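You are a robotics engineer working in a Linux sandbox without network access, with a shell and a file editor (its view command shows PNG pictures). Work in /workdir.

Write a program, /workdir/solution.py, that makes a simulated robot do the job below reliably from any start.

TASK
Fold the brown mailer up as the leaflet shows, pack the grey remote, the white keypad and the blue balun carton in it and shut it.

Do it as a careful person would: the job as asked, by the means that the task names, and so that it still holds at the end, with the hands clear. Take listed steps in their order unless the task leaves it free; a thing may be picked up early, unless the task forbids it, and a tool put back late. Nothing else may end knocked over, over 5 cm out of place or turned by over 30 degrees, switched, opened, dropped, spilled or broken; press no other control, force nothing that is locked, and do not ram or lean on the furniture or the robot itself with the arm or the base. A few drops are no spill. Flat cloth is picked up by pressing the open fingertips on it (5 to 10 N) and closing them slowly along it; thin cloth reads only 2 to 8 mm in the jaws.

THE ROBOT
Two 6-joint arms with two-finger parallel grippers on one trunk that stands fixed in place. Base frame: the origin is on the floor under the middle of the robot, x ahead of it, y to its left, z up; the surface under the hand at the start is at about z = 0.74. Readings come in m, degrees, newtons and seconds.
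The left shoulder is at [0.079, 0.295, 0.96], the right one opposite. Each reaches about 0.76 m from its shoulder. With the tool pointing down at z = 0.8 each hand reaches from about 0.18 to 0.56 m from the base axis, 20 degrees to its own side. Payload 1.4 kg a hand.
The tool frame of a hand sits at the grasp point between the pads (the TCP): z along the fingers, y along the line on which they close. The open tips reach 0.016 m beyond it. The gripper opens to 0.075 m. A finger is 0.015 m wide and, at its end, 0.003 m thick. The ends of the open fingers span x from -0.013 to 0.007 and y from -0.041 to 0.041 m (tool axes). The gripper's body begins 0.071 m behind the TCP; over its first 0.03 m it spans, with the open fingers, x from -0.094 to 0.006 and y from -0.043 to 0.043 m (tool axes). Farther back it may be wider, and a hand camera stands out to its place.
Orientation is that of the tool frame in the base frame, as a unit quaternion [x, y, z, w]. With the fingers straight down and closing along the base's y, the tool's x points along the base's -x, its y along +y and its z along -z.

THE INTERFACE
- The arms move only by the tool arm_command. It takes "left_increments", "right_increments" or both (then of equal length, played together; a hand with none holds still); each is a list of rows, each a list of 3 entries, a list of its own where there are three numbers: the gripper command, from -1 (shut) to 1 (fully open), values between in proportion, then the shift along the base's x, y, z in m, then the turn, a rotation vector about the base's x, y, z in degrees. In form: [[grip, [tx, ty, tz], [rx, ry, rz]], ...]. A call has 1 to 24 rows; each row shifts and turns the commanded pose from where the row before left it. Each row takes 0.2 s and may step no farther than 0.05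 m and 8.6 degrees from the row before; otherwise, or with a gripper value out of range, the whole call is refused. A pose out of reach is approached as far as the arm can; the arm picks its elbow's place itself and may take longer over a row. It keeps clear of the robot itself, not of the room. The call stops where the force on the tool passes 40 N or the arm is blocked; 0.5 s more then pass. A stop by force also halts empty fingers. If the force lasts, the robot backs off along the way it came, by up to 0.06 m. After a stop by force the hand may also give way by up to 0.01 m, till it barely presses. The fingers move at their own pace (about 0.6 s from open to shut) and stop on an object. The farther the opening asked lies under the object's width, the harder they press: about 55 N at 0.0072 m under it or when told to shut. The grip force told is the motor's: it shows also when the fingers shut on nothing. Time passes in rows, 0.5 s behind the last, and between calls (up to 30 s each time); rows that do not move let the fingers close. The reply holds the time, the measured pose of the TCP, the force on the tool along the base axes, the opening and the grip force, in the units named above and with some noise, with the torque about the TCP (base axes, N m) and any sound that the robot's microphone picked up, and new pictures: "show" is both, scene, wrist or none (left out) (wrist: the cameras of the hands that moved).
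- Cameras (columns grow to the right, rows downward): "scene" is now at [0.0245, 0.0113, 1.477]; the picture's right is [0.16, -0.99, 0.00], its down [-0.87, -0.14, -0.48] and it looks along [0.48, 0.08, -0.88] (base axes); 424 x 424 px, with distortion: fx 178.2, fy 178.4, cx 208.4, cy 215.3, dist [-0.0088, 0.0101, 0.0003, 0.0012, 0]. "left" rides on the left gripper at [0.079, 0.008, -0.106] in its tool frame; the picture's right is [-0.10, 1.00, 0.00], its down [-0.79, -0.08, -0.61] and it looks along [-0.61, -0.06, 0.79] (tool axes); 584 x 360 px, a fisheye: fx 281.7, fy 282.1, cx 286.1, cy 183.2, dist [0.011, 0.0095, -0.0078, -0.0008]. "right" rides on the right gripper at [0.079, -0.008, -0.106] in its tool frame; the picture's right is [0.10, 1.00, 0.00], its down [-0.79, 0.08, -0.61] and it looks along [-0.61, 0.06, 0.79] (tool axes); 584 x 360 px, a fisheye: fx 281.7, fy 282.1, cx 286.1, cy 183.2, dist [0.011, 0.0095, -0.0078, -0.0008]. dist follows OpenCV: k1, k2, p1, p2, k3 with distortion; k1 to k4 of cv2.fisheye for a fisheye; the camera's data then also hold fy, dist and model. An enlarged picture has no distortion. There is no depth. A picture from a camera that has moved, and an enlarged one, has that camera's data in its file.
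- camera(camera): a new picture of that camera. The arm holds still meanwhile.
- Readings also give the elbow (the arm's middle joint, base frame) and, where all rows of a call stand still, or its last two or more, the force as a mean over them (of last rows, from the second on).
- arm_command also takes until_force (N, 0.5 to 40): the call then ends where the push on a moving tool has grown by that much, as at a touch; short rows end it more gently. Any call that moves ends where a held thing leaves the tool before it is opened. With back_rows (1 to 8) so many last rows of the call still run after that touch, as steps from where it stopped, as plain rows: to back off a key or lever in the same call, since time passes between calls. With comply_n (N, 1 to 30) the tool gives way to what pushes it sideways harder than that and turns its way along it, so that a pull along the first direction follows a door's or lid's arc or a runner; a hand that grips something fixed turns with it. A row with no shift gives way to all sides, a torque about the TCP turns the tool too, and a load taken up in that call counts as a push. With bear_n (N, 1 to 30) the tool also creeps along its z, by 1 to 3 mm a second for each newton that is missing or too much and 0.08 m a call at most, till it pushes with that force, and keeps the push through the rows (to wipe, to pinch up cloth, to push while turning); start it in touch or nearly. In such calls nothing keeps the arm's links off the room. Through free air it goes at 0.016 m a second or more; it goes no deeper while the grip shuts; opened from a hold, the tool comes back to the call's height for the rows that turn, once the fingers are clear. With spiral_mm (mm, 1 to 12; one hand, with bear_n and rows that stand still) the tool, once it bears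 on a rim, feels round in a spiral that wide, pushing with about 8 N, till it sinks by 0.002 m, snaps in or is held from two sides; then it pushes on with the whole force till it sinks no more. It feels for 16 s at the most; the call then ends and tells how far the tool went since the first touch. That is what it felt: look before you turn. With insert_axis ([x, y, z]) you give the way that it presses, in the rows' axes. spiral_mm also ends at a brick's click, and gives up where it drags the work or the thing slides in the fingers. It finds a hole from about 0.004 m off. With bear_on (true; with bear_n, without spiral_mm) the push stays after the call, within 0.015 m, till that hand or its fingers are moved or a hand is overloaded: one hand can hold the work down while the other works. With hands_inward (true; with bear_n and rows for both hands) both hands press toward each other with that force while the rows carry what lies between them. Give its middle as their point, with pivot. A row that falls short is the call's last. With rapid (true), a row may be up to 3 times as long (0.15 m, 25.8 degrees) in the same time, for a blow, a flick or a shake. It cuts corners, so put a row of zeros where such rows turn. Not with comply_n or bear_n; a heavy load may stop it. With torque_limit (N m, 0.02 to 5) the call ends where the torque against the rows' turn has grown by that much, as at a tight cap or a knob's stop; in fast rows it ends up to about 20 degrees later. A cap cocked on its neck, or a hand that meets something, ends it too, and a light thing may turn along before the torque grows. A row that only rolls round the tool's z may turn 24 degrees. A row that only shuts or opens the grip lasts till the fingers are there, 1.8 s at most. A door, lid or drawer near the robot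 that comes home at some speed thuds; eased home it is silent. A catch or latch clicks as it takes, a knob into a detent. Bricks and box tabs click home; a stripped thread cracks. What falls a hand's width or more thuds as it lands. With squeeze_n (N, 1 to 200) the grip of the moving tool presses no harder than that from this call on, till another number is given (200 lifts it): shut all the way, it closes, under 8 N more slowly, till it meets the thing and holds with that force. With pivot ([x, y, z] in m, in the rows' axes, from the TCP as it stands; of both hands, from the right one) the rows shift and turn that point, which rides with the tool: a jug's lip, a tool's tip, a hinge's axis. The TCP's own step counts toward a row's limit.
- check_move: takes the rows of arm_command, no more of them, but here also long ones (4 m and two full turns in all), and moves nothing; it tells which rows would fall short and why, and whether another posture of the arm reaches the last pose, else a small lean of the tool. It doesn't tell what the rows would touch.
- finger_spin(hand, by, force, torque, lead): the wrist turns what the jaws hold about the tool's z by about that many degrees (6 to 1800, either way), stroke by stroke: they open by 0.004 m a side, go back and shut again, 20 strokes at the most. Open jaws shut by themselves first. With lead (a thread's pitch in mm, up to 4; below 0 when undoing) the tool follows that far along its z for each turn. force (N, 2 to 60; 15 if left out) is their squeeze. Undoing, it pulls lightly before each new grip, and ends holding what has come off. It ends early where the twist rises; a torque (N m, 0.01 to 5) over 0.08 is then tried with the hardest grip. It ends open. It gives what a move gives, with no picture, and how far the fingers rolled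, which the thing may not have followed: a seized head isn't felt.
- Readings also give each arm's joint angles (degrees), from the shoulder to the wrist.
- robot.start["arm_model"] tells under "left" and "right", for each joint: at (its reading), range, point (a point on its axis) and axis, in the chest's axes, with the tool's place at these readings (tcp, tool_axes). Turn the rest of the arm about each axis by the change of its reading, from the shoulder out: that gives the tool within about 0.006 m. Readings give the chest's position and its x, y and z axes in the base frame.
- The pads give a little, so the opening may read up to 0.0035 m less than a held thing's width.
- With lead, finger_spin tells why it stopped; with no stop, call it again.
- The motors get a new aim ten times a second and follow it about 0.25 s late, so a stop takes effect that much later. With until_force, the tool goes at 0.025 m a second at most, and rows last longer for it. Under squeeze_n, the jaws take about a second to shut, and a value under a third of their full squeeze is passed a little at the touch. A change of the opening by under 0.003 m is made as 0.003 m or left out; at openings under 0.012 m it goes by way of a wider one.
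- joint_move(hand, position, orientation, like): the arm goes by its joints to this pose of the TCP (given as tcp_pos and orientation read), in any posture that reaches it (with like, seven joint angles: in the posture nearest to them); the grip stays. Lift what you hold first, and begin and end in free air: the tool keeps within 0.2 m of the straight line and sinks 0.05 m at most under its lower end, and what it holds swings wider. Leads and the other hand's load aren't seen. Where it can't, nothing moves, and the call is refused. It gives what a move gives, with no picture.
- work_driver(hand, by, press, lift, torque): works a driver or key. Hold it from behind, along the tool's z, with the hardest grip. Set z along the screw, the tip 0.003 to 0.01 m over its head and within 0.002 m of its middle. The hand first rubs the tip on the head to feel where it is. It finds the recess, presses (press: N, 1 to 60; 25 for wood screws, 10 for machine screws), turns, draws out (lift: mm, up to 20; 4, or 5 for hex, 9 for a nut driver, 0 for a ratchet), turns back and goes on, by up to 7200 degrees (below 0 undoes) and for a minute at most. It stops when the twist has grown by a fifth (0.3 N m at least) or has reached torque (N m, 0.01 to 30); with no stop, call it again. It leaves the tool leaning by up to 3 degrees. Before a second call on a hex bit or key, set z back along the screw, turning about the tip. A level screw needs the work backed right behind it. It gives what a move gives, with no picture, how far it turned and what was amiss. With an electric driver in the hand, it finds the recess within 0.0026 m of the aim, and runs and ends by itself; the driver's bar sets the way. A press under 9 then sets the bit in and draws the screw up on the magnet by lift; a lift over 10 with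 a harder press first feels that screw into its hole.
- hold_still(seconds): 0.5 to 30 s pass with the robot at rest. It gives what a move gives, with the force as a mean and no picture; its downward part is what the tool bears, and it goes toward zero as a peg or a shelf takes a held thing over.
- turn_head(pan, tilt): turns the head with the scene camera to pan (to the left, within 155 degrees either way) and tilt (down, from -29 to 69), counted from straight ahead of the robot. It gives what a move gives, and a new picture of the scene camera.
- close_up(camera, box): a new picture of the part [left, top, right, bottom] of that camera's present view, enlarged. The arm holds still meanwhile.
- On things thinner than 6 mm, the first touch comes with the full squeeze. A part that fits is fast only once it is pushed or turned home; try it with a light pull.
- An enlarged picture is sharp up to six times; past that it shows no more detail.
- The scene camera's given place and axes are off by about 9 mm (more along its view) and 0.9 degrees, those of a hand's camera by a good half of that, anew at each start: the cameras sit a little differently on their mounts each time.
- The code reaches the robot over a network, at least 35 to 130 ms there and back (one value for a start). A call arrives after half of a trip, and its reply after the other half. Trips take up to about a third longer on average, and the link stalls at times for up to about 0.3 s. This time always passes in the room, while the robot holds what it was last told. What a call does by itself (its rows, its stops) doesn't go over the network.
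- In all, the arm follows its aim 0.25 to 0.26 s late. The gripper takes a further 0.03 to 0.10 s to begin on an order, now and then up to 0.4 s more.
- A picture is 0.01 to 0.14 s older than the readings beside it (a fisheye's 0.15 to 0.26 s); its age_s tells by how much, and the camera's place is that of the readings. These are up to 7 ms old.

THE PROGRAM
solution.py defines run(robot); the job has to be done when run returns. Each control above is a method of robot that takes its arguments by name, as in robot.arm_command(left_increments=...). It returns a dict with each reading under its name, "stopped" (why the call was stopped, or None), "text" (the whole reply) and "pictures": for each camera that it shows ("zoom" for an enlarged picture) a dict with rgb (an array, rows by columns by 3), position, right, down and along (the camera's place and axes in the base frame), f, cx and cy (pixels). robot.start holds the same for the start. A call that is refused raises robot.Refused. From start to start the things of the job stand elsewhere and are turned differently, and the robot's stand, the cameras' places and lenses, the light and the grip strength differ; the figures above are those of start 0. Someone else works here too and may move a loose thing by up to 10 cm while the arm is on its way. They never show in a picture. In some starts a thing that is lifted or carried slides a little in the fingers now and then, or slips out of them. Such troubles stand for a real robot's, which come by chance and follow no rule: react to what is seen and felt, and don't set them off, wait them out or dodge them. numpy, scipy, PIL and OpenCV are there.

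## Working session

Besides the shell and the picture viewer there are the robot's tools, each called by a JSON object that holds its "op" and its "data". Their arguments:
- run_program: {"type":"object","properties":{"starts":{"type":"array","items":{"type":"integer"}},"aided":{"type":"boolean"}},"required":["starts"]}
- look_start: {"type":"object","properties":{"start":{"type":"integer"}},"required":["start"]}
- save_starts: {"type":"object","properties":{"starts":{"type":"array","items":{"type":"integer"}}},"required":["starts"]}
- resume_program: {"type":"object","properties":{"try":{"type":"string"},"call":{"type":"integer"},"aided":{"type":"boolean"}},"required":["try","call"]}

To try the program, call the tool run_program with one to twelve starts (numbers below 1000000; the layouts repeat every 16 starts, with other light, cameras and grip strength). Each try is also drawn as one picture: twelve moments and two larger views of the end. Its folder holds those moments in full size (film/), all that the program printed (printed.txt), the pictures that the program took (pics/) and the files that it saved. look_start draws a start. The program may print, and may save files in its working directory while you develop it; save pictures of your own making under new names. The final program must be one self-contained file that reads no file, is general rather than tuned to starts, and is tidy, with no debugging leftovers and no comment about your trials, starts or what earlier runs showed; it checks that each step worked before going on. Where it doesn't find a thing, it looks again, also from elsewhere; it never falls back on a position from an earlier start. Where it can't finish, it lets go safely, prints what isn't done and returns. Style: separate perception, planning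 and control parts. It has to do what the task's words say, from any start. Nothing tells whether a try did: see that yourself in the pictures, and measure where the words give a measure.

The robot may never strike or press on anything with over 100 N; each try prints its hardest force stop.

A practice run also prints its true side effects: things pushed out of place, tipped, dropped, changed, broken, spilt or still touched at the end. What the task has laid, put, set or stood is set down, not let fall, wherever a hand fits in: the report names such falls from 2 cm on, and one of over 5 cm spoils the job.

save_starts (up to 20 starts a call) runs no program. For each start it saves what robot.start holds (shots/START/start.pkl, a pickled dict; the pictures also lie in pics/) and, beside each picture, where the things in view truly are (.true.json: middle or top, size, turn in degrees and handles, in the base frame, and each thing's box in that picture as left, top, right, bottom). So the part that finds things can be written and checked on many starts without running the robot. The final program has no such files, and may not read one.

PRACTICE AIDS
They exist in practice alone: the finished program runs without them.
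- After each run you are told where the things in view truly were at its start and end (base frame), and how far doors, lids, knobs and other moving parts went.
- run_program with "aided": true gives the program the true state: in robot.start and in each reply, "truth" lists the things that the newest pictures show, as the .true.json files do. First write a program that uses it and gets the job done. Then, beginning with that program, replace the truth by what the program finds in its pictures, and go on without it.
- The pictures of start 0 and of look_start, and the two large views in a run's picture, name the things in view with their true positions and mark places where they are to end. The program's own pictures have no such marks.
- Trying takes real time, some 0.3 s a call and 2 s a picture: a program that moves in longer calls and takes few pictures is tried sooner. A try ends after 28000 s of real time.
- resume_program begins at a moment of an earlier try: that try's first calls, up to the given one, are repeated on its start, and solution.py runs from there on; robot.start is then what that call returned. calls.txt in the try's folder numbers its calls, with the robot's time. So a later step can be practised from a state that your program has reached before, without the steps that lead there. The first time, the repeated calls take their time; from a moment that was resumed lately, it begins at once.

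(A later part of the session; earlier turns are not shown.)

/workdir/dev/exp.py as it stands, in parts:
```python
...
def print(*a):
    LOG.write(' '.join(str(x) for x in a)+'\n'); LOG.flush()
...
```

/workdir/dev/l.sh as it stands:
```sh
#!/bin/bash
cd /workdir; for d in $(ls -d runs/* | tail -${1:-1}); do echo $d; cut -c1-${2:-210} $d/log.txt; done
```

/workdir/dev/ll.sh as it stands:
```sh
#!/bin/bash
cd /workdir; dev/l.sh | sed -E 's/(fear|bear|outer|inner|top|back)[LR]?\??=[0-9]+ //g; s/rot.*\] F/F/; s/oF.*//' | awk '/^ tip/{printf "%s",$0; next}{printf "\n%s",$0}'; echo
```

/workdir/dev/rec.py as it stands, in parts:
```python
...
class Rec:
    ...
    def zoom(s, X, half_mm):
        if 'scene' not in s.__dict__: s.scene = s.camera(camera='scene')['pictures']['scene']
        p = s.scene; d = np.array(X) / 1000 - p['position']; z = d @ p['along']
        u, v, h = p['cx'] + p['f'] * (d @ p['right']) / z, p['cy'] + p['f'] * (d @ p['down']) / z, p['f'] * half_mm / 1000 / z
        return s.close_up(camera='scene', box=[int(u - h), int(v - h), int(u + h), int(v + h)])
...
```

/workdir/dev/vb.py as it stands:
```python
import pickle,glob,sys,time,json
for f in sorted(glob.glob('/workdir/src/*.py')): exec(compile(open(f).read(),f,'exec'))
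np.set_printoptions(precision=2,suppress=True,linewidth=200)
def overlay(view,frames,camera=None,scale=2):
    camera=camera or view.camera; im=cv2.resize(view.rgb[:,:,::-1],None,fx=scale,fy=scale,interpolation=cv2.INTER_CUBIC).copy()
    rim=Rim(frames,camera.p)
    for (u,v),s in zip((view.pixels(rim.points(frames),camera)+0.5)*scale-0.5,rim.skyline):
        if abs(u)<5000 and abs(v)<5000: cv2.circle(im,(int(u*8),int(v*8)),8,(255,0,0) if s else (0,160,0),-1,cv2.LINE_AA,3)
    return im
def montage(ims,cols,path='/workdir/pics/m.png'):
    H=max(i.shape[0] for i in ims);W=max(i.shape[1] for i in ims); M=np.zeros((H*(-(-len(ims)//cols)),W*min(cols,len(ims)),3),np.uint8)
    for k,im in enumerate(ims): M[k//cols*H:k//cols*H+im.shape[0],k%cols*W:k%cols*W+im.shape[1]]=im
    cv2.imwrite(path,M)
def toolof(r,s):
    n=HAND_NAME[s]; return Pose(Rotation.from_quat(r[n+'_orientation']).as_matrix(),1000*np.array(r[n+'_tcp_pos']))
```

View /workdir/pics/m.png

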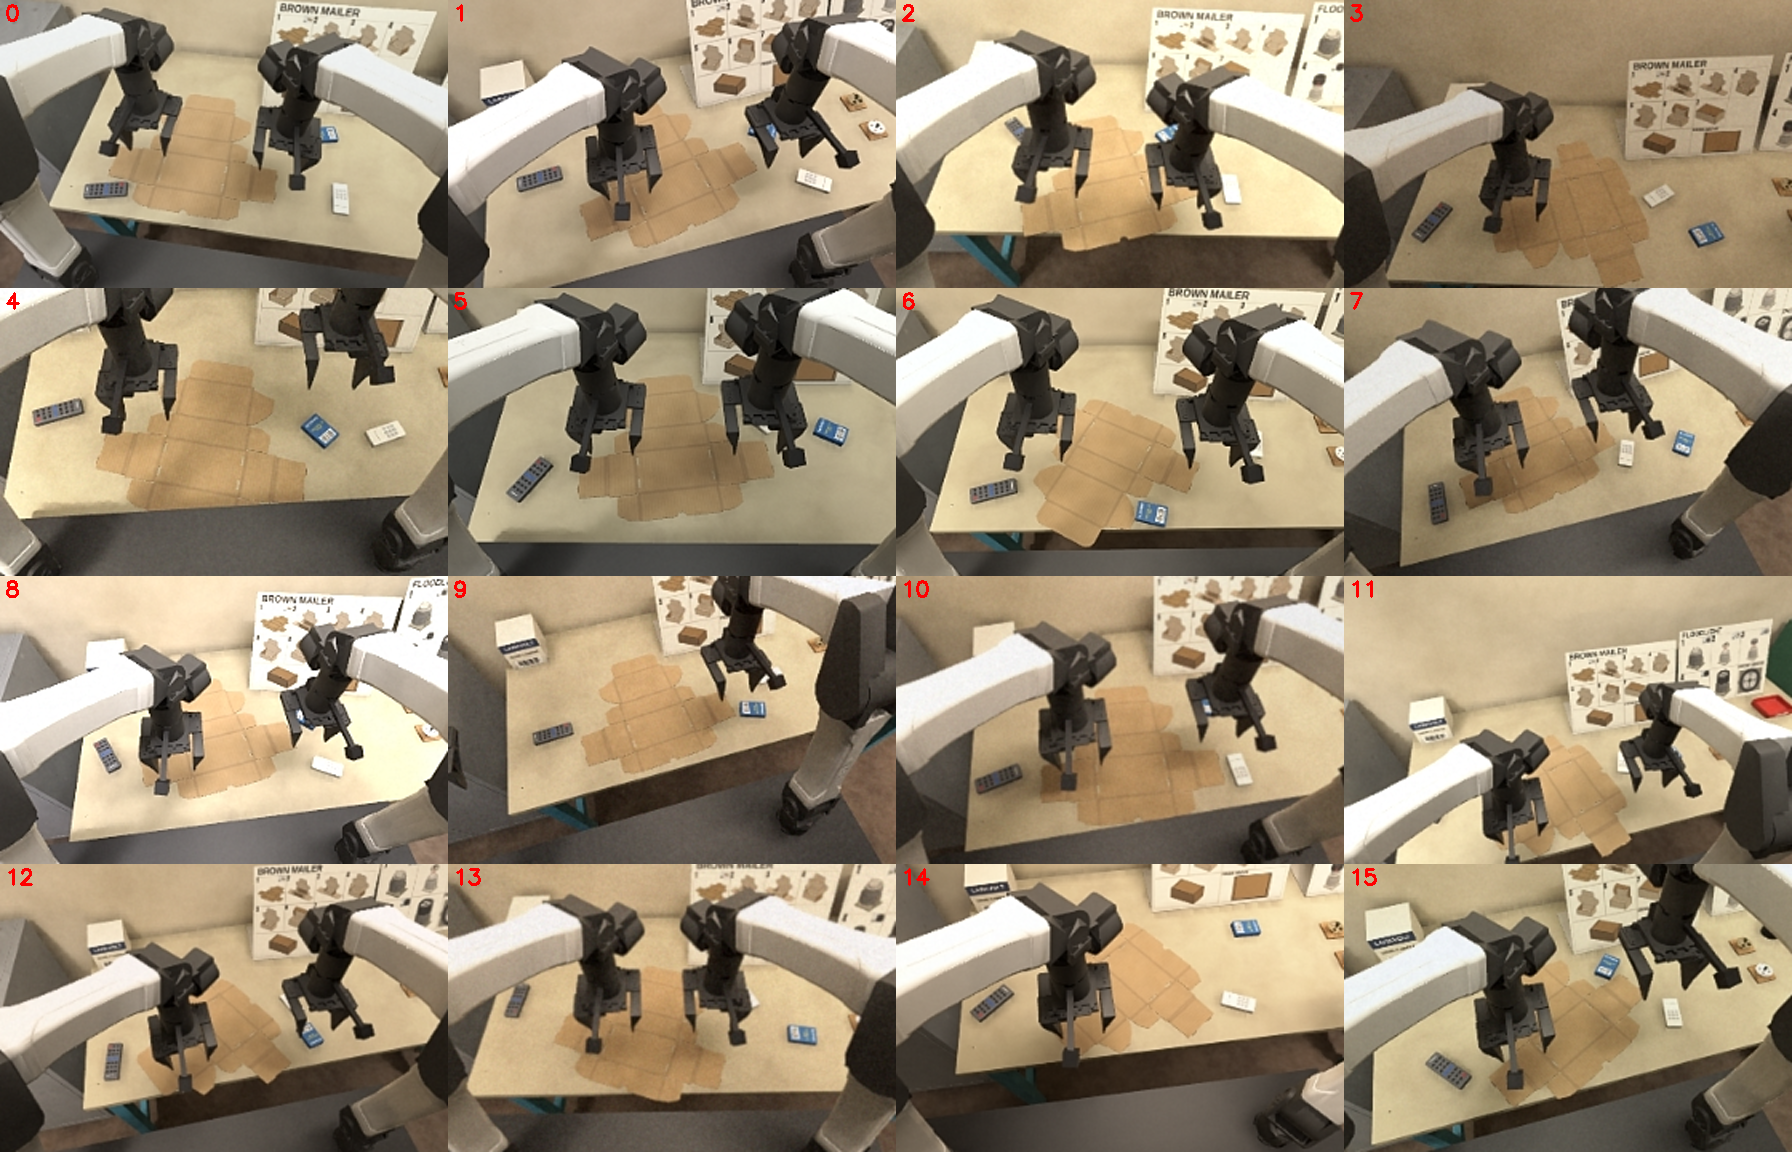

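```bash
cd /workdir; for n in 044 045 053; do d=$(ls -d runs/${n}*); echo == $d; awk '/^def body/{f=1;buf=""} f{buf=buf"\n"$0} END{print buf}' $d/solution.py | head -20; cut -c1-150 $d/log.txt | grep -v ' tip ' | head -50; done
```

```text
== runs/044_start8

def body():
    park(); r.camera(camera='scene')
    drag(flat_pose(446,15,-66)); park(1)
    hold(-1,(-15,92),lean(pointing(30,0,0),0,-25),gap=0,F=26,over=60)
    for tilt,F in ((7,13),(4,13),(7,15)):
        ok=peel(1,(45,-123),(0,1),lean(pointing(90,tilt,-90),0,8),179.5,F,angles=(2,5,10,16,24,32,44),over=70)
        if ok: A.wait(6); r.show()
        A.shift(1,r.box().R@vec(0,-50,20),speed=FAST); r.show('let go')
        if ok: break
    fold_front2(145)
    fold_back()
    park(-1); r.zoom(r.box()((0,0,60)),200)
  lag [-4.9  1.6 -0. ] [ 4.8  8.8 -0. ]
  lag [-3.4  0.6 -0. ] [ 0.5  0.2 -0. ]
drag [40.5 76.   0. ] 15 #11 t16  | box 425 -20 -75.0 
  lag [ 5.3  6.3 -0. ] [ 0.1  9.4 -0. ]
  lag [-5.4 -4.  -0. ] [-0.3  1.9 -0. ]
drag [20. 38.  0.] 9 #19 t26  | box 436 -2 -71.0 
  lag [ 8.3  7.2 -0. ] [-0.7 10.4 -0. ]
  lag [-9.4 -5.4 -0. ] [-1.   2.1 -0. ]
drag [ 9.4 18.6  0. ] 5 #27 t36  | box 442 7 -69.0 
  lag [ 6.3  5.8 -0. ] [-2.4  5.8 -0. ]
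  lag [ 1.   1.2 -0. ] [-2.4  3.7 -0. ]
drag [3.6 9.  0. ] 3 #35 t46  | box 443 8 -68.0 
peel F 13 [  45.2 -130.5   -1.1] [  44.9 -125.2   -0.3] [ 47.9 -74.3 122.5] sink 1.7
 #45 t67 outerL=2 front=7 outerR=2 back=40 | box 458 12 -68.0 tilt 41
 #46 t74 outerL=2 front=7 outerR=2 back=40 | box 459 12 -68.0 tilt 41
let go #47 t75 outerL=2 outerR?=2 back=12 | box 447 7 -68.0 tilt 12
 #50 t80 outerL=3 front=1 outerR=2 back=17 | box 448 7 -68.0 tilt 17
 #55 t87 front=21 back=17 | box 447 5 -67.0 
 #56 t88 front=34 back=17 | box 449 4 -66.0 
 #57 t89 front=42 back=16 | box 452 4 -64.0 
 #58 t90 front=57 back=16 | box 454 3 -63.0 
 #59 t91 front=81 back=16 | box 454 3 -63.0 
 #60 t92 front=93 back=16 | box 454 3 -63.0 
 #61 t93 front=111 back=16 | box 454 3 -63.0 
 #62 t94 front=129 back=16 | box 455 3 -63.0 
 #63 t96 fearL=-5 fearR=-5 front=138 back=16 | box 455 3 -63.0 
 #64 t101 fearL=-7 fearR=-7 front=138 back=16 | box 455 3 -63.0 
 #65 t107 fearL=-7 fearR=-7 front=138 back=16 | box 455 3 -63.0 
out #68 t109 front=82 back=16 | box 455 3 -63.0 
 #69 t120 front=82 back=16 | box 455 2 -63.0 
under #77 t134 front=82 back=18 wingL=2 | box 462 4 -65.0 
 #78 t136 front=82 back=28 wingL=10 lid=2 | box 465 4 -67.0 
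 #79 t137 front=82 back=35 wingL=23 lid=3 | box 467 5 -67.0 
 #80 t138 front=82 back=43 wingL=39 lid=5 | box 467 5 -67.0 
 #81 t139 front=82 back=13 wingL=23 lid?=5 | box 467 5 -67.0 
 #82 t140 front=82 back=13 wingL?=23 lid?=5 | box 467 5 -67.0 
 #83 t142 front=82 back=13 wingL?=23 lid?=5 | box 467 5 -67.0 
back off #86 t150 front=82 back=13 wingL=23 lid=-1 | box 467 5 -67.0 
 #92 t161 front?=82 back=14 wingL=23 lid=-1 | box 470 8 -67.0 
 #93 t162 front?=82 back=14 wingL=23 lid=-1 | box 470 8 -67.0 
 #94 t163 front?=82 back?=14 wingL=23 lid?=-1 | box 470 8 -67.0 
 #95 t164 front?=82 back?=14 wingL=23 lid?=-1 | box 470 8 -67.0 
 #96 t165 front=82 back?=14 wingL?=23 lid?=-1 | box 470 8 -67.0 
 #97 t167 front=82 back?=14 wingL?=23 lid?=-1 | box 470 8 -67.0 
 #98 t168 front=82 back?=14 wingL?=23 lid?=-1 | box 470 8 -67.0 
 #99 t178 front=82 back?=14 wingL?=23 lid?=-1 | box 470 9 -67.0 
out #101 t182 front?=82 back?=14 wingL=23 lid?=-1 | box 470 9 -67.0 
 #102 t187 front?=82 back?=14 wingL=23 lid?=-1 | box 470 9 -67.0 
== runs/045_start8

def body():
    fold_back()
    park(-1); r.zoom(r.box()((0,0,60)),200)
 #8 t132 back=16 front=82 | box 457 3 -62.0 
under #10 t137 back=23 front=82 wingL=9 | box 460 3 -65.0 
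 #11 t138 back=30 front=82 lid=3 wingL=17 | box 461 3 -65.0 
 #12 t139 back=42 front=82 lid=6 wingL=19 | box 462 3 -66.0 
 #13 t140 back=56 front=82 lid=7 wingL=11 | box 462 3 -66.0 
 #14 t142 back=72 front=82 lid=7 wingL=7 | box 462 3 -66.0 
 #15 t143 back=88 front=82 lid=6 wingL=6 | box 462 3 -66.0 
  NOTE 16 the right forearm leant on something, up to 5 N : 
 #16 t144 back=95 front=82 lid=-3 wingL=6 tuck=-3 | box 462 3 -65.0 
  NOTE 17 the right forearm leant on something, up to 4 N : 
  NOTE 20 the right forearm leant on something, up to 4 N : 
back off #20 t154 back=48 front=82 lid?=-3 wingL=6 tuck?=-4 | box 462 3 -65.0 
 #26 t164 back?=48 front?=82 wingL=6 tuck?=-4 | box 461 3 -65.0 
 #28 t168 back=62 front?=82 lid=1 wingL=7 outerR=1 tuck=-1 | box 461 3 -65.0 tilt 1
 #29 t169 back=75 front?=82 lid=1 wingL=6 outerR=2 innerR=1 tuck=-1 | box 461 3 -65.0 tilt 2
 #30 t170 back=93 front?=82 lid=3 wingL=6 tuck=-1 | box 461 3 -65.0 
 #31 t171 back=108 front?=82 lid=3 wingL=6 tuck=-1 | box 461 3 -65.0 
 #32 t172 back?=108 front?=82 lid=4 wingL=6 tuck?=-1 | box 461 3 -65.0 
 #33 t173 back?=108 front?=82 lid=7 wingL=6 tuck?=-1 | box 461 3 -65.0 
 #34 t174 back?=108 bearL=-4 front?=82 lid=19 wingL=6 bearR=-4 tuck?=-1 | box 461 3 -65.0 
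 #35 t184 back?=108 bearL=-9 front?=82 lid=16 wingL=6 bearR=-9 tuck?=-1 | box 460 3 -65.0 
out #37 t188 back?=108 front?=82 lid?=16 wingL=6 tuck?=-1 | box 460 3 -65.0 
 #38 t194 back?=108 front?=82 lid?=16 wingL=6 tuck?=-1 | box 460 3 -65.0 
== runs/053_start8

def body():
    r.show('start'); release(1); park(); r.camera(camera='scene'); pinch_wall(-1)
    G=flat_pose(400,-10,-90); A.move(-1,wall_grip(G,-1,80,25),speed=80); r.show('lifted'); A.move(-1,wall_grip(G,-1,88),speed=SLOW); r.show('down'); r.zoom(G((0,0,50)),250)
    fold_ear(1,1); fold_ear(1,-1); park(1); r.zoom(G((0,0,50)),200); unpinch(-1); r.camera(camera='scene'); r.show('swap'); pinch_wall(1)
    A.move(1,wall_grip(G,1,88),speed=SLOW); r.show('down')
    fold_ear(-1,1); fold_ear(-1,-1); park(-1); r.zoom(G((0,0,50)),200); r.show('ears')
start #1 t197 front=82 back=82 lid=6 | box 460 3 -65.0 
pinched 1.9 #8 t207 front=82 back=81 lid=6 tuck?=-1 wingL?=6 | box 462 3 -65.0 
lifted #9 t209 outerR=1 front=70 back=79 lid=6 tuck?=-1 wingL?=6 | box 404 -2 -88.0 tilt 10
down #10 t210 front=85 back=78 lid=6 tuck?=-1 wingL?=6 | box 404 -9 -91.0 tilt 1
60 #15 t215 bearR=52 front=88 back=71 lid?=6 tuck?=-1 wingL?=6 | box 399 -5 -90.0 tilt 1
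120 #16 t217 bearR=23 front=88 back=68 lid=6 tuck?=-1 wingL?=6 | box 401 -5 -91.0 tilt 1
148 #17 t218 bearR=23 front=88 back=68 lid=6 tuck?=-1 wingL?=6 | box 401 -5 -91.0 tilt 1
 #18 t228 bearR=23 front=88 back=68 lid=6 tuck?=-1 wingL?=6 | box 401 -5 -91.0 tilt 1
out #19 t232 bearR=17 front=88 back=68 lid?=6 tuck?=-1 wingL?=6 | box 401 -6 -91.0 tilt 1
60 #22 t236 fearR=57 bearR=17 front=87 back=68 lid?=6 tuck?=-1 wingL?=6 | box 404 -5 -90.0 tilt 1
120 #23 t238 fearR=118 bearR=17 front=87 back=68 lid=6 tuck?=-1 wingL?=6 | box 403 -6 -90.0 tilt 1
148 #24 t239 fearR=143 bearR=17 front=87 back=68 lid=6 tuck?=-1 wingL?=6 | box 401 -6 -91.0 
 #25 t249 fearR=146 bearR=17 front=88 back=69 lid=6 tuck?=-1 wingL?=6 | box 400 -7 -91.0 
out #26 t252 fearR=87 bearR=17 front=88 back=69 lid=6 tuck?=-1 wingL?=6 | box 399 -8 -91.0 
swap #32 t260 fearR=87 bearR=17 front?=82 back?=69 lid?=6 tuck?=-1 wingL=6 | box 399 -8 -91.0 
pinched 1.9 #36 t267 fearR=87 bearR=17 front=82 back=69 lid=5 tuck?=-1 wingL?=6 | box 402 -8 -91.0 
down #37 t268 fearR=87 bearR=17 front=82 back=69 lid=5 tuck?=-1 wingL?=6 | box 410 -8 -91.0 tilt 3
60 #40 t273 fearR=87 bearR=17 front=88 back=79 lid?=5 tuck?=-1 wingL=6 bearL=53 outerL=1 | box 396 -12 -90.0 tilt 1
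120 #41 t275 fearR=87 bearR?=17 front=88 back=79 lid=5 tuck?=-1 wingL=6 bearL=118 outerL=1 | box 399 -15 -91.0 tilt 1
148 #42 t276 fearR=87 bearR?=17 front=87 back=71 lid=5 tuck?=-1 wingL=6 bearL=145 outerL=1 | box 402 -16 -91.0 tilt 1
 #43 t286 fearR=87 bearR?=17 front=87 back=71 lid=5 tuck?=-1 wingL=6 bearL=142 outerL=1 | box 404 -17 -91.0 tilt 1
out #44 t290 fearR=87 bearR=17 front=87 back=71 lid?=5 tuck?=-1 wingL=6 bearL=83 outerL=1 | box 403 -16 -91.0 tilt 1
60 #47 t294 fearR=87 bearR=17 front=86 back=71 lid?=5 tuck?=-1 wingL=6 fearL=60 bearL=83 outerL=1 | box 406 -16 -92.0 tilt 1
120 #48 t296 fearR=87 bearR?=17 front=87 back=71 lid=5 tuck?=-1 wingL=6 fearL=117 bearL=83 outerL=1 | box 404 -16 -92.0 tilt 1
148 #49 t297 fearR=87 bearR?=17 front=87 back=72 lid=5 tuck?=-1 wingL=6 fearL=142 bearL=83 outerL=1 | box 402 -15 -91.0 tilt 1
 #50 t308 fearR=87 bearR?=17 front=87 back=72 lid=5 tuck?=-1 wingL=6 fearL=144 bearL=83 outerL=1 | box 402 -15 -91.0 tilt 1
out #51 t310 fearR=87 bearR=17 front=87 back=72 lid?=5 tuck?=-1 wingL=6 fearL=86 bearL=83 outerL=1 | box 401 -14 -91.0 tilt 1
ears #53 t313 fearR=87 bearR=17 front=87 back=72 lid=5 tuck?=-1 wingL?=6 fearL=86 bearL=83 outerL=1 | box 401 -14 -91.0 tilt 1
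```

```bash
cd /workdir; cat dev/mont.py; cat runs/090_start8/pics/511_zoom.json; python3 -c "
import cv2;print(cv2.imread('runs/090_start8/pics/511_zoom.png').shape)"; cat dev/v9.py | head -30; ls runs/*/pics/*zoom.png | wc -l
```

```text
import sys,cv2,numpy as np,glob
# usage: mont.py run cols scale ids...
run=sys.argv[1]
d=sorted(glob.glob('/workdir/runs/*'))[-1] if run=='last' else glob.glob(f'/workdir/runs/{int(run):03d}_*')[0]
cols=int(sys.argv[2]); sc=float(sys.argv[3]); ids=sys.argv[4:]
fs=[]
if not ids or ids[0].startswith('+'):
    lo=int(ids[0][1:]) if ids else 1
    fs=[f for f in sorted(glob.glob(d+'/pics/*.png')) if int(f.split('/')[-1].split('_')[0])>=lo and (len(ids)<2 or any(k in f for k in ids[1:]))]
else:
    for i in ids:
        fs+=sorted(glob.glob(d+(f'/pics/{int(i):03d}_*.png' if i.isdigit() else '/'+i)))
ims=[]
for f in fs:
    im=cv2.imread(f); im=cv2.resize(im,None,fx=sc,fy=sc,interpolation=cv2.INTER_AREA if sc<1 else cv2.INTER_CUBIC)
    cv2.putText(im,f.split('/')[-1][:-4],(4,16),0,0.5,(0,0,255),1); ims.append(im)
H=max(i.shape[0] for i in ims);W=max(i.shape[1] for i in ims)
M=np.zeros((H*((len(ims)+cols-1)//cols),W*min(cols,len(ims)),3),np.uint8)
for k,im in enumerate(ims): M[k//cols*H:k//cols*H+im.shape[0],k%cols*W:k%cols*W+im.shape[1]]=im
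cv2.imwrite('/workdir/pics/m.png',M); print(d,len(ims),M.shape)
{"position": [0.0243, -0.0086, 1.4768], "right": [-0.1203, -0.9927, 0.0], "down": [-0.8715, 0.1056, -0.4789], "along": [0.4754, -0.0576, -0.8779], "f": 1082.1, "cx": 266.1, "cy": 233.0, "age_s": 0.032}(424, 424, 3)
exec(open('/workdir/dev/vb.py').read())
R_=pickle.load(open('/workdir/runs/056_start8/rec.pkl','rb')); rows=[]
for s in SIDES:
    n=HAND_NAME[s]; cmd=toolof(R_[0]['r'],s); traj=[joints_for(s,cmd)]; data=[]
    for c in R_[1:]:
        if c['name']=='arm_command' and n+'_increments' in c['kw']:
            for g,t,w in c['kw'][n+'_increments']:
                cmd=Pose(turn(w)@cmd.R,cmd.p+1000*np.array(t)); traj.append(joints_for(s,cmd))
            data.append([len(traj)-1,joints_for(s,toolof(c['r'],s)),None])
        elif c['name']=='hold_still' and data and data[-1][2] is None: data[-1][2]=joints_for(s,toolof(c['r'],s))
    traj=np.array(traj); data=[d for d in data if d[2] is not None][:44]; I=[d[0] for d in data]; E=np.array([d[2]-traj[d[0]] for d in data]); print('settling',np.abs([d[2]-d[1] for d in data]).max(0))
    row=[]
    for j in range(6):
        best=None
        for db in np.arange(0.05,4,0.05):
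            x=traj[0,j]; X=[]
            for q in traj[:,j]: x=np.clip(x,q-db,q+db); X.append(x-q)
            X=np.array(X)[I]; g=np.array([joint_torques(s,traj[i],HAND_MIDDLE,9.81*UP)[j] for i in I]); Am=np.c_[np.ones(len(I)),g]; co=np.linalg.lstsq(Am,E[:,j]-X,rcond=None)[0]; r=(E[:,j]-X-Am@co).std()
            if best is None or r<best[0]: best=(r,db,co,X)
        print(s,j+1,'std %.2f -> %.2f db %.2f'%(E[:,j].std(),best[0],best[1]),best[2])
        im=np.full((250,280,3),255,np.uint8); x=traj[I,j]; y=E[:,j]; sc=100/np.abs(y).max(); cv2.line(im,(0,125),(280,125),(200,200,200))
        for a,b,c in zip(x,y,best[3]): cv2.circle(im,(int(15+250*(a-x.min())/np.ptp(x)),int(125-sc*b)),4,(0,0,255) if c<-.9*best[1] else (255,0,0) if c>.9*best[1] else (0,160,0),-1)
        cv2.putText(im,'s%d j%d max %.2f'%(s,j+1,np.abs(y).max()),(5,15),0,0.5,(0,0,0)); cv2.rectangle(im,(0,0),(279,249),(0,0,0)); rows.append(im)
montage(rows,6)
191
```

```bash
cd /workdir; python3 - <<'EOF'
import glob,cv2,numpy as np
ims=[]
for n in (44,45,53,57,61,64,69,79,87,88,90):
    d=glob.glob(f'runs/{n:03d}_*')[0]; fs=sorted(glob.glob(d+'/pics/*zoom.png'))
    for f in fs[-1:]+(fs[:1] if n==90 else []):
        im=cv2.imread(f); cv2.putText(im,f[5:8]+' '+f.split('/')[-1][:3],(4,16),0,0.5,(0,0,255),1); ims.append(im)
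cols=4;H=W=424
M=np.zeros((H*((len(ims)+cols-1)//cols),W*cols,3),np.uint8)
for k,im in enumerate(ims): M[k//cols*H:k//cols*H+im.shape[0],k%cols*W:k%cols*W+im.shape[1]]=im
cv2.imwrite('pics/m.png',M)
EOF
```

```text
(no output)
```

View /workdir/pics/m.png

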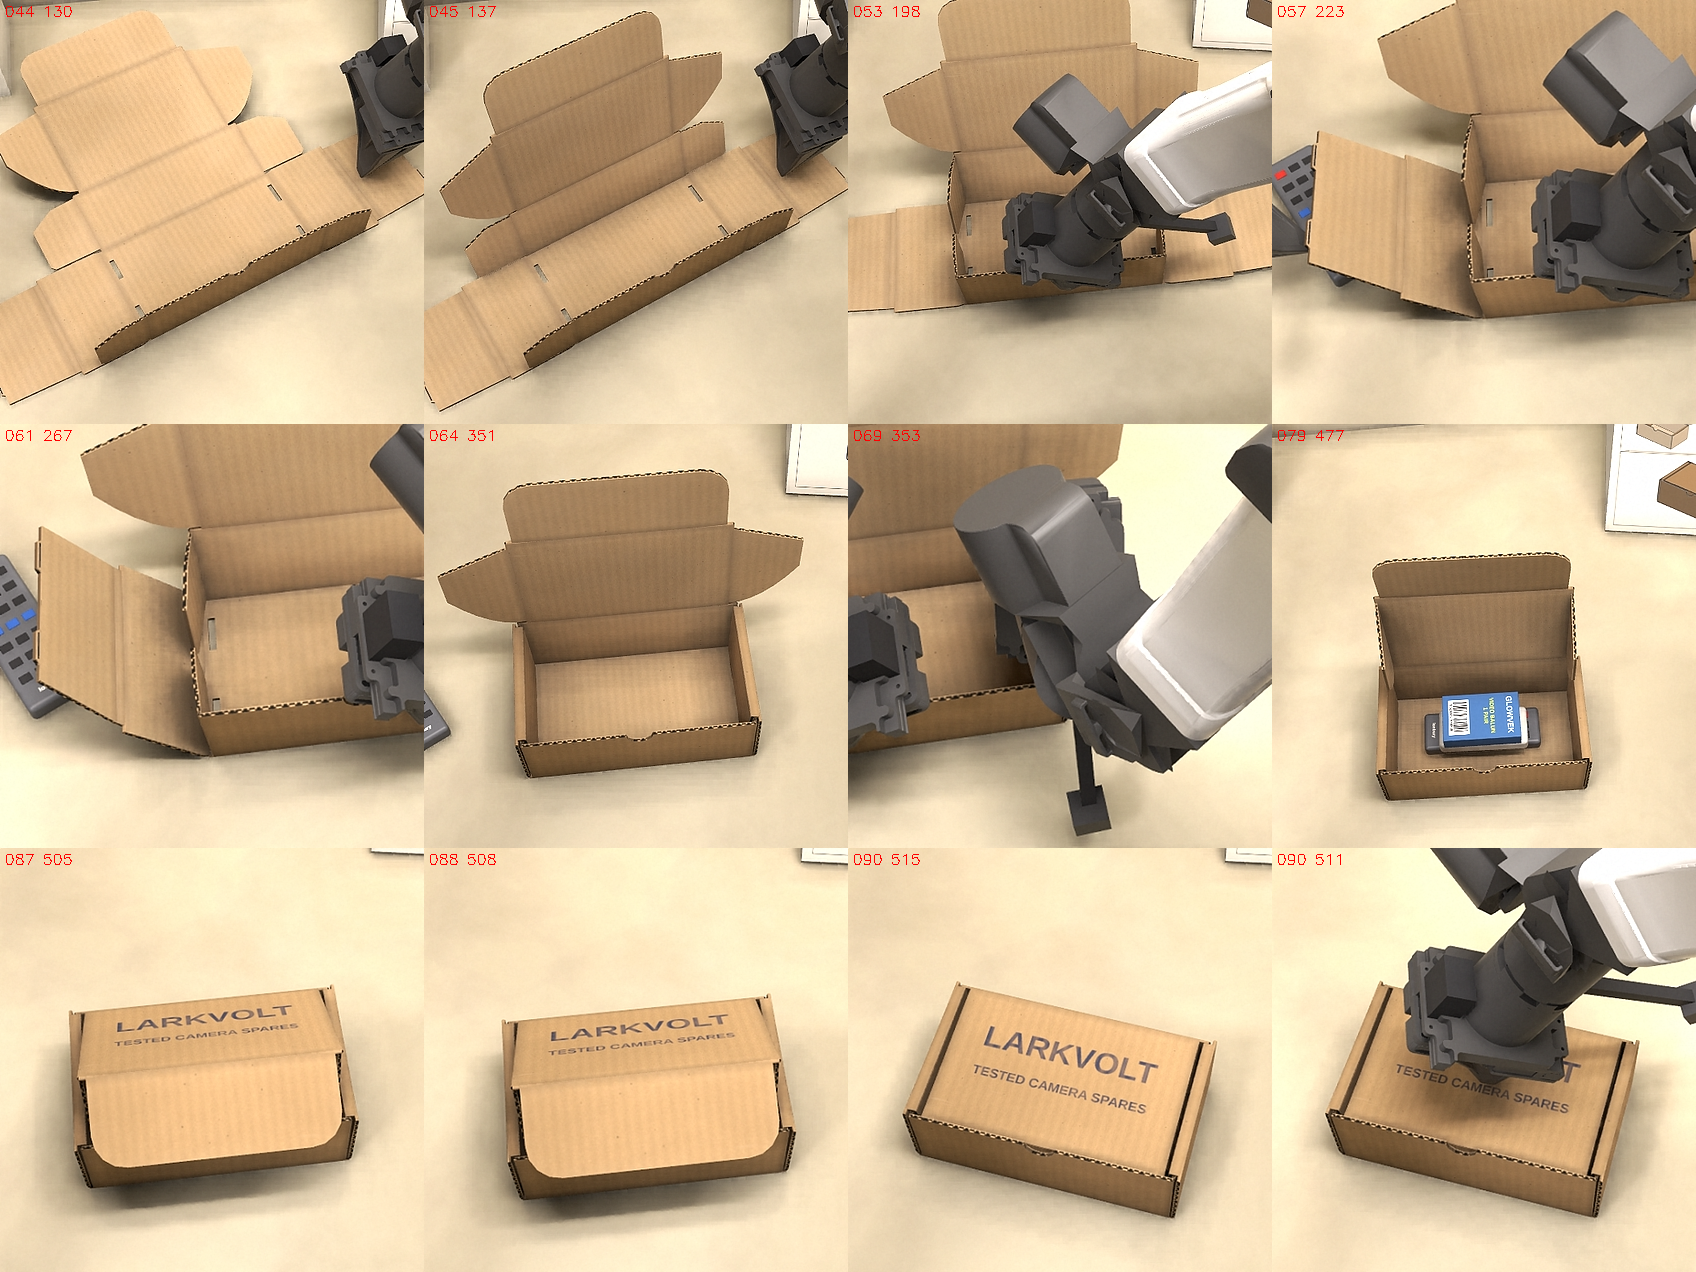

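```bash
cd /workdir; dev/ll.sh | cut -c1-220; for n in 064 069 079; do d=$(ls -d runs/${n}*); echo == $d; awk '/^def body/{f=1;buf=""} f{buf=buf"\n"$0} END{print buf}' $d/solution.py | head -12; done; cut -c1-170 runs/064*/log.txt | tail -42
```

```text
runs/090_start8
45 #3 t761 tuck=74 lid=37 wingR=91 wingL=91 front=89 | box 382 -18 -95.0  tip [  3.2  28.4 109.7] err [0.2 1.1 1.6] F [-3.1  6.4  0. ] 
(45, 74.2) #8 t769 tuck=106 lid=40 wingR=91 wingL=91 front=90 | box 381 -19 -97.0  tip [  3.1 -37.2 126.5] err [ 2.1 -4.1  0.5] F [-2.2 -6.2  4.4] 
(45, 96.1) #9 t770 tuck=122 lid=43 wingR=91 wingL=91 front=90 | box 386 -20 -98.0  tip [  0.2 -33.6 109.4] err [ 2.9 -8.1 -3.8] F [-1.3 -7.8  2.8] 
(45, 118) #10 t771 tuck=135 lid=46 wingR=91 wingL=91 front=90 | box 399 -18 -105.0  tip [  2.2 -26.5 103.1] err [ 4.  -8.6 -5.1] F [-1.3 -8.8  4. ] 
(52, 118) #11 t772 tuck=133 lid=52 wingR=91 wingL=91 front=90 | box 402 -19 -108.0  tip [  3.1 -31.6  92. ] err [ 2.5 -7.7 -6.4] F [-1.2 -2.3  4.8] 
(58, 118) #12 t773 tuck=131 lid=58 wingR=91 wingL=91 front=90 | box 404 -20 -110.0  tip [  3.9 -35.9  83. ] err [ 1.5 -8.3 -6.6] F [-0.6 -3.5  3.9] 
(64, 118) #13 t774 tuck=128 lid=64 wingR=91 wingL=91 front=90 | box 406 -23 -112.0  tip [  3.2 -38.5  71.9] err [ 1.  -7.5 -8.8] F [-1.3 -1.9  3.3] 
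left off #14 t776 tuck=106 lid=64 wingR=91 wingL=91 front=90 | box 406 -23 -112.0 
72 #16 t780 tuck=102 lid=74 wingR=91 wingL=91 front=90 | box 400 -24 -112.0  tip [ 0.6 -3.5 86.4] err [-4.4  4.7  4.9] F [-4.3  5.1  1.1] 
80 #17 t781 tuck=97 lid=82 wingR=91 wingL=91 front=90 | box 400 -24 -112.0  tip [ 0.8 -4.6 79. ] err [-5.6  3.6  6.4] F [-3.2  3.8  3.2] 
86 #18 t782 tuck=91 lid=88 wingR=91 wingL=91 front=89 | box 400 -24 -112.0  tip [ 0.8 -5.1 71.9] err [-6.5  1.9  6.3] F [-4.   4.1  1.6] 
90 #19 t783 tuck=88 lid=91 wingR=91 wingL=91 front=89 | box 400 -24 -112.0  tip [ 1.4 -4.6 68.1] err [-7.2  1.2  7.9] F [-1.2  2.1  9.4] 
90 #20 t784 tuck=88 lid=91 wingR=91 wingL=91 front=89 | box 400 -24 -112.0  tip [ 3.1 -4.  66.4] err [-13.5   3.7  12.5] F [-0.4  0.1 14.3] 
 #23 t795 tuck=88 lid=91 wingR=91 wingL=91 front=89 | box 400 -24 -112.0 
up #24 t796 tuck=88 lid=91 wingR=91 wingL=91 front=89 | box 400 -25 -112.0 
end #25 t800 tuck?=88 lid=91 wingR=91 wingL=91 front?=89 | box 400 -25 -112.0 
== runs/064_start8

def body():
    r.show('start'); unpinch(1); pinch_wall(-1); fold_ear(1,1); raise_side(1); roll_side(1); press_top(1); park(1); unpinch(-1); r.show('end'); r.zoom(r.box()((0,30,60)),180)
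== runs/069_start8

def body():
    s=1; B=r.box(); side_angles(s,'start'); A.opening[s]=A.gap(s); A.opening[-s]=0
    P=lambda z,t=50,y=36,**k: sat(B,s,(95.5,y,z),side_R(0,t),**k)
    A.follow(s,0,squeeze_n=30); side_angles(s,'sq'); A.follow(s,14,squeeze_n=200); side_angles(s,'14')
    A.follow(s,P(36,35,10),P(34)); A.settle(s); side_angles(s,'lean'); rep(s,'')
    A.follow(s,0,squeeze_n=6); side_angles(s,'sq'); A.wait(1); side_angles(s)
    for z in (26,20,16,12,8,4):
        A.follow(s,P(z),speed=15); side_angles(s,z); rep(s,'')
        if A.force(s)[2]>26: break
    A.wait(2); side_angles(s); r.zoom(B((s*90,0,40)),130)
    A.follow(s,25,squeeze_n=200); side_angles(s,'open'); A.shift(s,UP*30); A.shift(s,-A.aim[s].R[:,2]*55); side_angles(s,'out')
== runs/079_start8

def body():
    A.opening[-1]=0; park(1); r.show('start'); H=A.aim[-1]; A.follow(-1,flat_pose(385,-10,-90)@r.box().inverse()@H); unpinch(-1); r.show('free')
    pack(-1,'grey remote',0); pack(1,'white keypad',1); pack(1,'blue balun carton',2)
    pinch_lid(-1); fold_tuck(1,10)
    A.follow(-1,40); A.shift(-1,-A.aim[-1].R[:,2]*105); park(); r.show('tuck done')
    pinch_wall(1); fold_wing(-1); park(-1); unpinch(1); r.show('free')
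    pinch_wall(-1); fold_wing(1); park(1); r.show('wings done'); unpinch(-1); r.show('free'); r.zoom(r.box()((0,56,100)),200)
start #1 t434 front=89 fearR=87 back=88 bearR=18 fearL=90 innerL=94 outerL=90 topL=85 | box 400 -20 -92.0 
pinched 1.9 #11 t450 front=89 fearR=87 back=88 bearR=18 fearL=90 innerL=94 outerL=90 topL=85 tuck?=-1 wingL=6 bearL=90 | box 402 -20 -92.0 
60 #18 t459 front=89 fearR=87 back?=88 bearR=69 fearL=90 innerL=94 outerL=90 topL=85 tuck?=-1 wingL?=6 bearL=90 | box 402 -20 -92.0 
120 #19 t461 front=89 fearR=100 back=88 bearR=117 fearL=90 innerL=94 outerL=90 topL=85 tuck?=-1 wingL?=6 bearL=90 | box 402 -20 -92.0 
148 #20 t462 front=89 fearR=88 back=88 bearR=144 fearL=90 innerL=94 outerL=90 topL=85 tuck?=-1 wingL?=6 bearL=90 | box 402 -20 -92.0 
end tip [64.9 34.2 25.6] err [-1.1 -3.1 -0.6] rot [-0.3 -0.3  1.3] F [ 2.2 -4.5  3.6] oF [-1.6 -2.8  2.5]
 #21 t473 front=89 fearR=87 back=88 bearR=144 fearL=90 innerL=94 outerL=90 topL=85 tuck?=-1 wingL?=6 bearL=90 | box 403 -20 -92.0 
out #22 t476 front=89 fearR=70 back?=88 bearR=86 fearL=90 innerL=94 outerL=90 topL=85 tuck?=-1 wingL?=6 bearL=90 | box 402 -20 -92.0 
tipped #23 t478 front=89 fearR=70 back=88 bearR?=86 fearL=90 innerL=94 outerL=90 topL=85 tuck?=-1 wingL=6 bearL=90 | box 402 -18 -92.0 tilt 6
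ready tip [264.7 -10.6  14.1] err [0.7 0.  0.1] rot [-0.2 -0.  -0.3] F [ 0.5  0.4 -2.7] oF [ 1.1  2.8 -0.8]
under #28 t483 front=89 fearR=70 outerR=8 back=88 bearR=86 topR=6 fearL=90 innerL=94 outerL=90 topL=85 innerR=5 tuck?=-1 wingL?=6 bearL=90 | box 403 -11 -91.0 tilt 5
down #29 t485 front=89 fearR=70 outerR=11 back=88 bearR=86 topR=35 fearL=90 innerL=94 outerL=90 topL=85 innerR=17 tuck?=-1 wingL?=6 bearL=90 | box 403 -16 -91.0 
 tip [162.3 -18.2   4.2] err [ 3.3 -2.6 -1.6] rot [ 0.  -1.3 -0.1] F [ 6.8  1.1 -2.5] oF [-7.3 -3.   4.5]
30 #30 t486 front=86 fearR=72 outerR=22 back=88 bearR=85 topR=32 fearL=90 innerL=94 outerL=90 topL=85 innerR=10 tuck?=-1 wingL?=6 bearL=90 | box 407 -15 -91.0 tilt 1
 tip [157.9 -16.1  19.9] err [10.9  3.7 -9.3] rot [ 1.3 -4.2 -1.4] F [ 5.7  5.1 -9.4] oF [-5.9 -4.7  9.7]
60 #31 t487 front=88 fearR=86 outerR=54 back?=88 bearR=86 topR=13 fearL=90 innerL=94 outerL=90 topL=85 innerR=5 tuck?=-1 wingL?=6 bearL=90 | box 407 -14 -91.0 
 tip [135.2 -18.9  45.8] err [ 5.3  1.5 -3.3] rot [ 0.4 -1.9 -1.1] F [ 1.7  4.1 -5.5] oF [-4.  -1.   6.3]
92 #32 t489 front=88 fearR=89 outerR=85 back?=88 bearR=89 topR=13 fearL=90 innerL=94 outerL=90 topL=85 innerR=5 tuck?=-1 wingL?=6 bearL=90 | box 407 -14 -91.0 
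 tip [106.1 -21.9  55.3] err [ 2.8 -1.4 -0.7] rot [-0.1 -0.6 -0. ] F [ 2.5 -0.5 -1.4] oF [-3.8 -0.9  6.4]
 #33 t494 front=89 fearR=89 outerR=87 back?=88 bearR=89 topR=13 fearL=90 innerL=94 outerL=90 topL=85 innerR=5 tuck?=-1 wingL?=6 bearL=90 | box 407 -14 -91.0 
back #34 t497 front=89 fearR=87 outerR?=87 back=88 bearR?=89 topR=13 fearL=90 innerL=94 outerL=90 lid=1 topL=85 innerR=5 tuck?=-1 wingL=6 bearL=90 | box 407 -14 -91.0 
(150, 100) #39 t503 front=89 fearR=87 outerR=58 back?=88 bearR=86 topR=14 fearL=90 innerL=94 outerL=90 lid?=1 topL=85 innerR=5 tuck?=-1 wingL?=6 bearL=90 | box 406 -15 -9
(105, 110) #40 t505 front=89 fearR=89 outerR=80 back?=88 bearR=88 topR=17 fearL=90 innerL=94 outerL=90 lid?=1 topL=85 innerR=6 tuck?=-1 wingL?=6 bearL=90 | box 406 -15 -9
(75, 104) #41 t506 front=89 fearR=90 outerR=90 back?=88 bearR=90 topR=26 fearL=90 innerL=94 outerL=90 lid?=1 topL=85 innerR=11 tuck?=-1 wingL?=6 bearL=90 | box 406 -15 -9
(53, 84) #42 t507 front=89 fearR=90 outerR=90 back?=88 bearR=90 topR=58 fearL=90 innerL=94 outerL=90 lid?=1 topL=85 innerR=16 tuck?=-1 wingL?=6 bearL=90 | box 406 -15 -91
(50, 66) #43 t509 front=89 fearR=90 outerR=90 back?=88 bearR=90 topR=82 fearL=90 innerL=94 outerL=90 lid?=1 topL=85 innerR=15 tuck?=-1 wingL?=6 bearL=90 | box 407 -14 -90
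(56, 46) #44 t510 front=89 fearR=90 outerR=90 back?=88 bearR=90 topR=100 fearL=90 innerL=94 outerL=90 lid?=1 topL=85 innerR=24 tuck?=-1 wingL?=6 bearL=90 | box 407 -13 -9
(70, 32) #45 t511 front=89 fearR=90 outerR=90 back?=88 bearR=90 topR=99 fearL=90 innerL=94 outerL=90 lid?=1 topL=85 innerR=54 tuck?=-1 wingL?=6 bearL=90 | box 407 -13 -90
squeezed 8.3 #48 t515 front=88 fearR=90 outerR=90 back?=88 bearR=90 topR=70 fearL=90 innerL=95 outerL=90 lid?=1 topL=85 innerR=110 tuck?=-1 wingL?=6 bearL=90 | box 408 -1
open #49 t516 front=88 fearR=90 outerR=90 back?=88 bearR=90 topR=69 fearL=90 innerL=95 outerL=90 lid?=1 topL=85 innerR=110 tuck?=-1 wingL?=6 bearL=90 | box 408 -15 -91.0 
out #50 t518 front=88 fearR=90 outerR=90 back?=88 bearR=90 topR=69 fearL=90 innerL=95 outerL=90 lid?=1 topL=85 innerR=110 tuck?=-1 wingL?=6 bearL=90 | box 408 -15 -91.0 
press #56 t525 front=88 fearR=90 outerR=90 back?=88 bearR=90 topR=70 fearL=90 innerL=95 outerL=90 lid?=1 topL=85 innerR=109 tuck?=-1 wingL?=6 bearL=90 | box 408 -15 -91.0
 tip [ 97.5 -20.9  65.8] err [-2.9  8.6  8.9] rot [ 2.   0.5 -0.1] F [ 0.3 -2.  25.7] oF [-1.   0.7  4.9]
 #57 t529 front=88 fearR=90 outerR=90 back?=88 bearR=90 topR=70 fearL=90 innerL=95 outerL=90 lid?=1 topL=85 innerR=109 tuck?=-1 wingL?=6 bearL=90 | box 408 -15 -91.0 
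off #58 t530 front=88 fearR=90 outerR=90 back?=88 bearR=90 topR=70 fearL=90 innerL=95 outerL=90 lid?=1 topL=85 innerR=109 tuck?=-1 wingL?=6 bearL=90 | box 408 -15 -91.0 
end #62 t538 front?=88 fearR=90 outerR=90 back?=88 bearR=90 topR=70 fearL=90 innerL=95 outerL=90 lid?=2 topL=85 innerR=109 tuck?=-1 wingL=6 bearL=90 | box 407 -15 -91.0 
```

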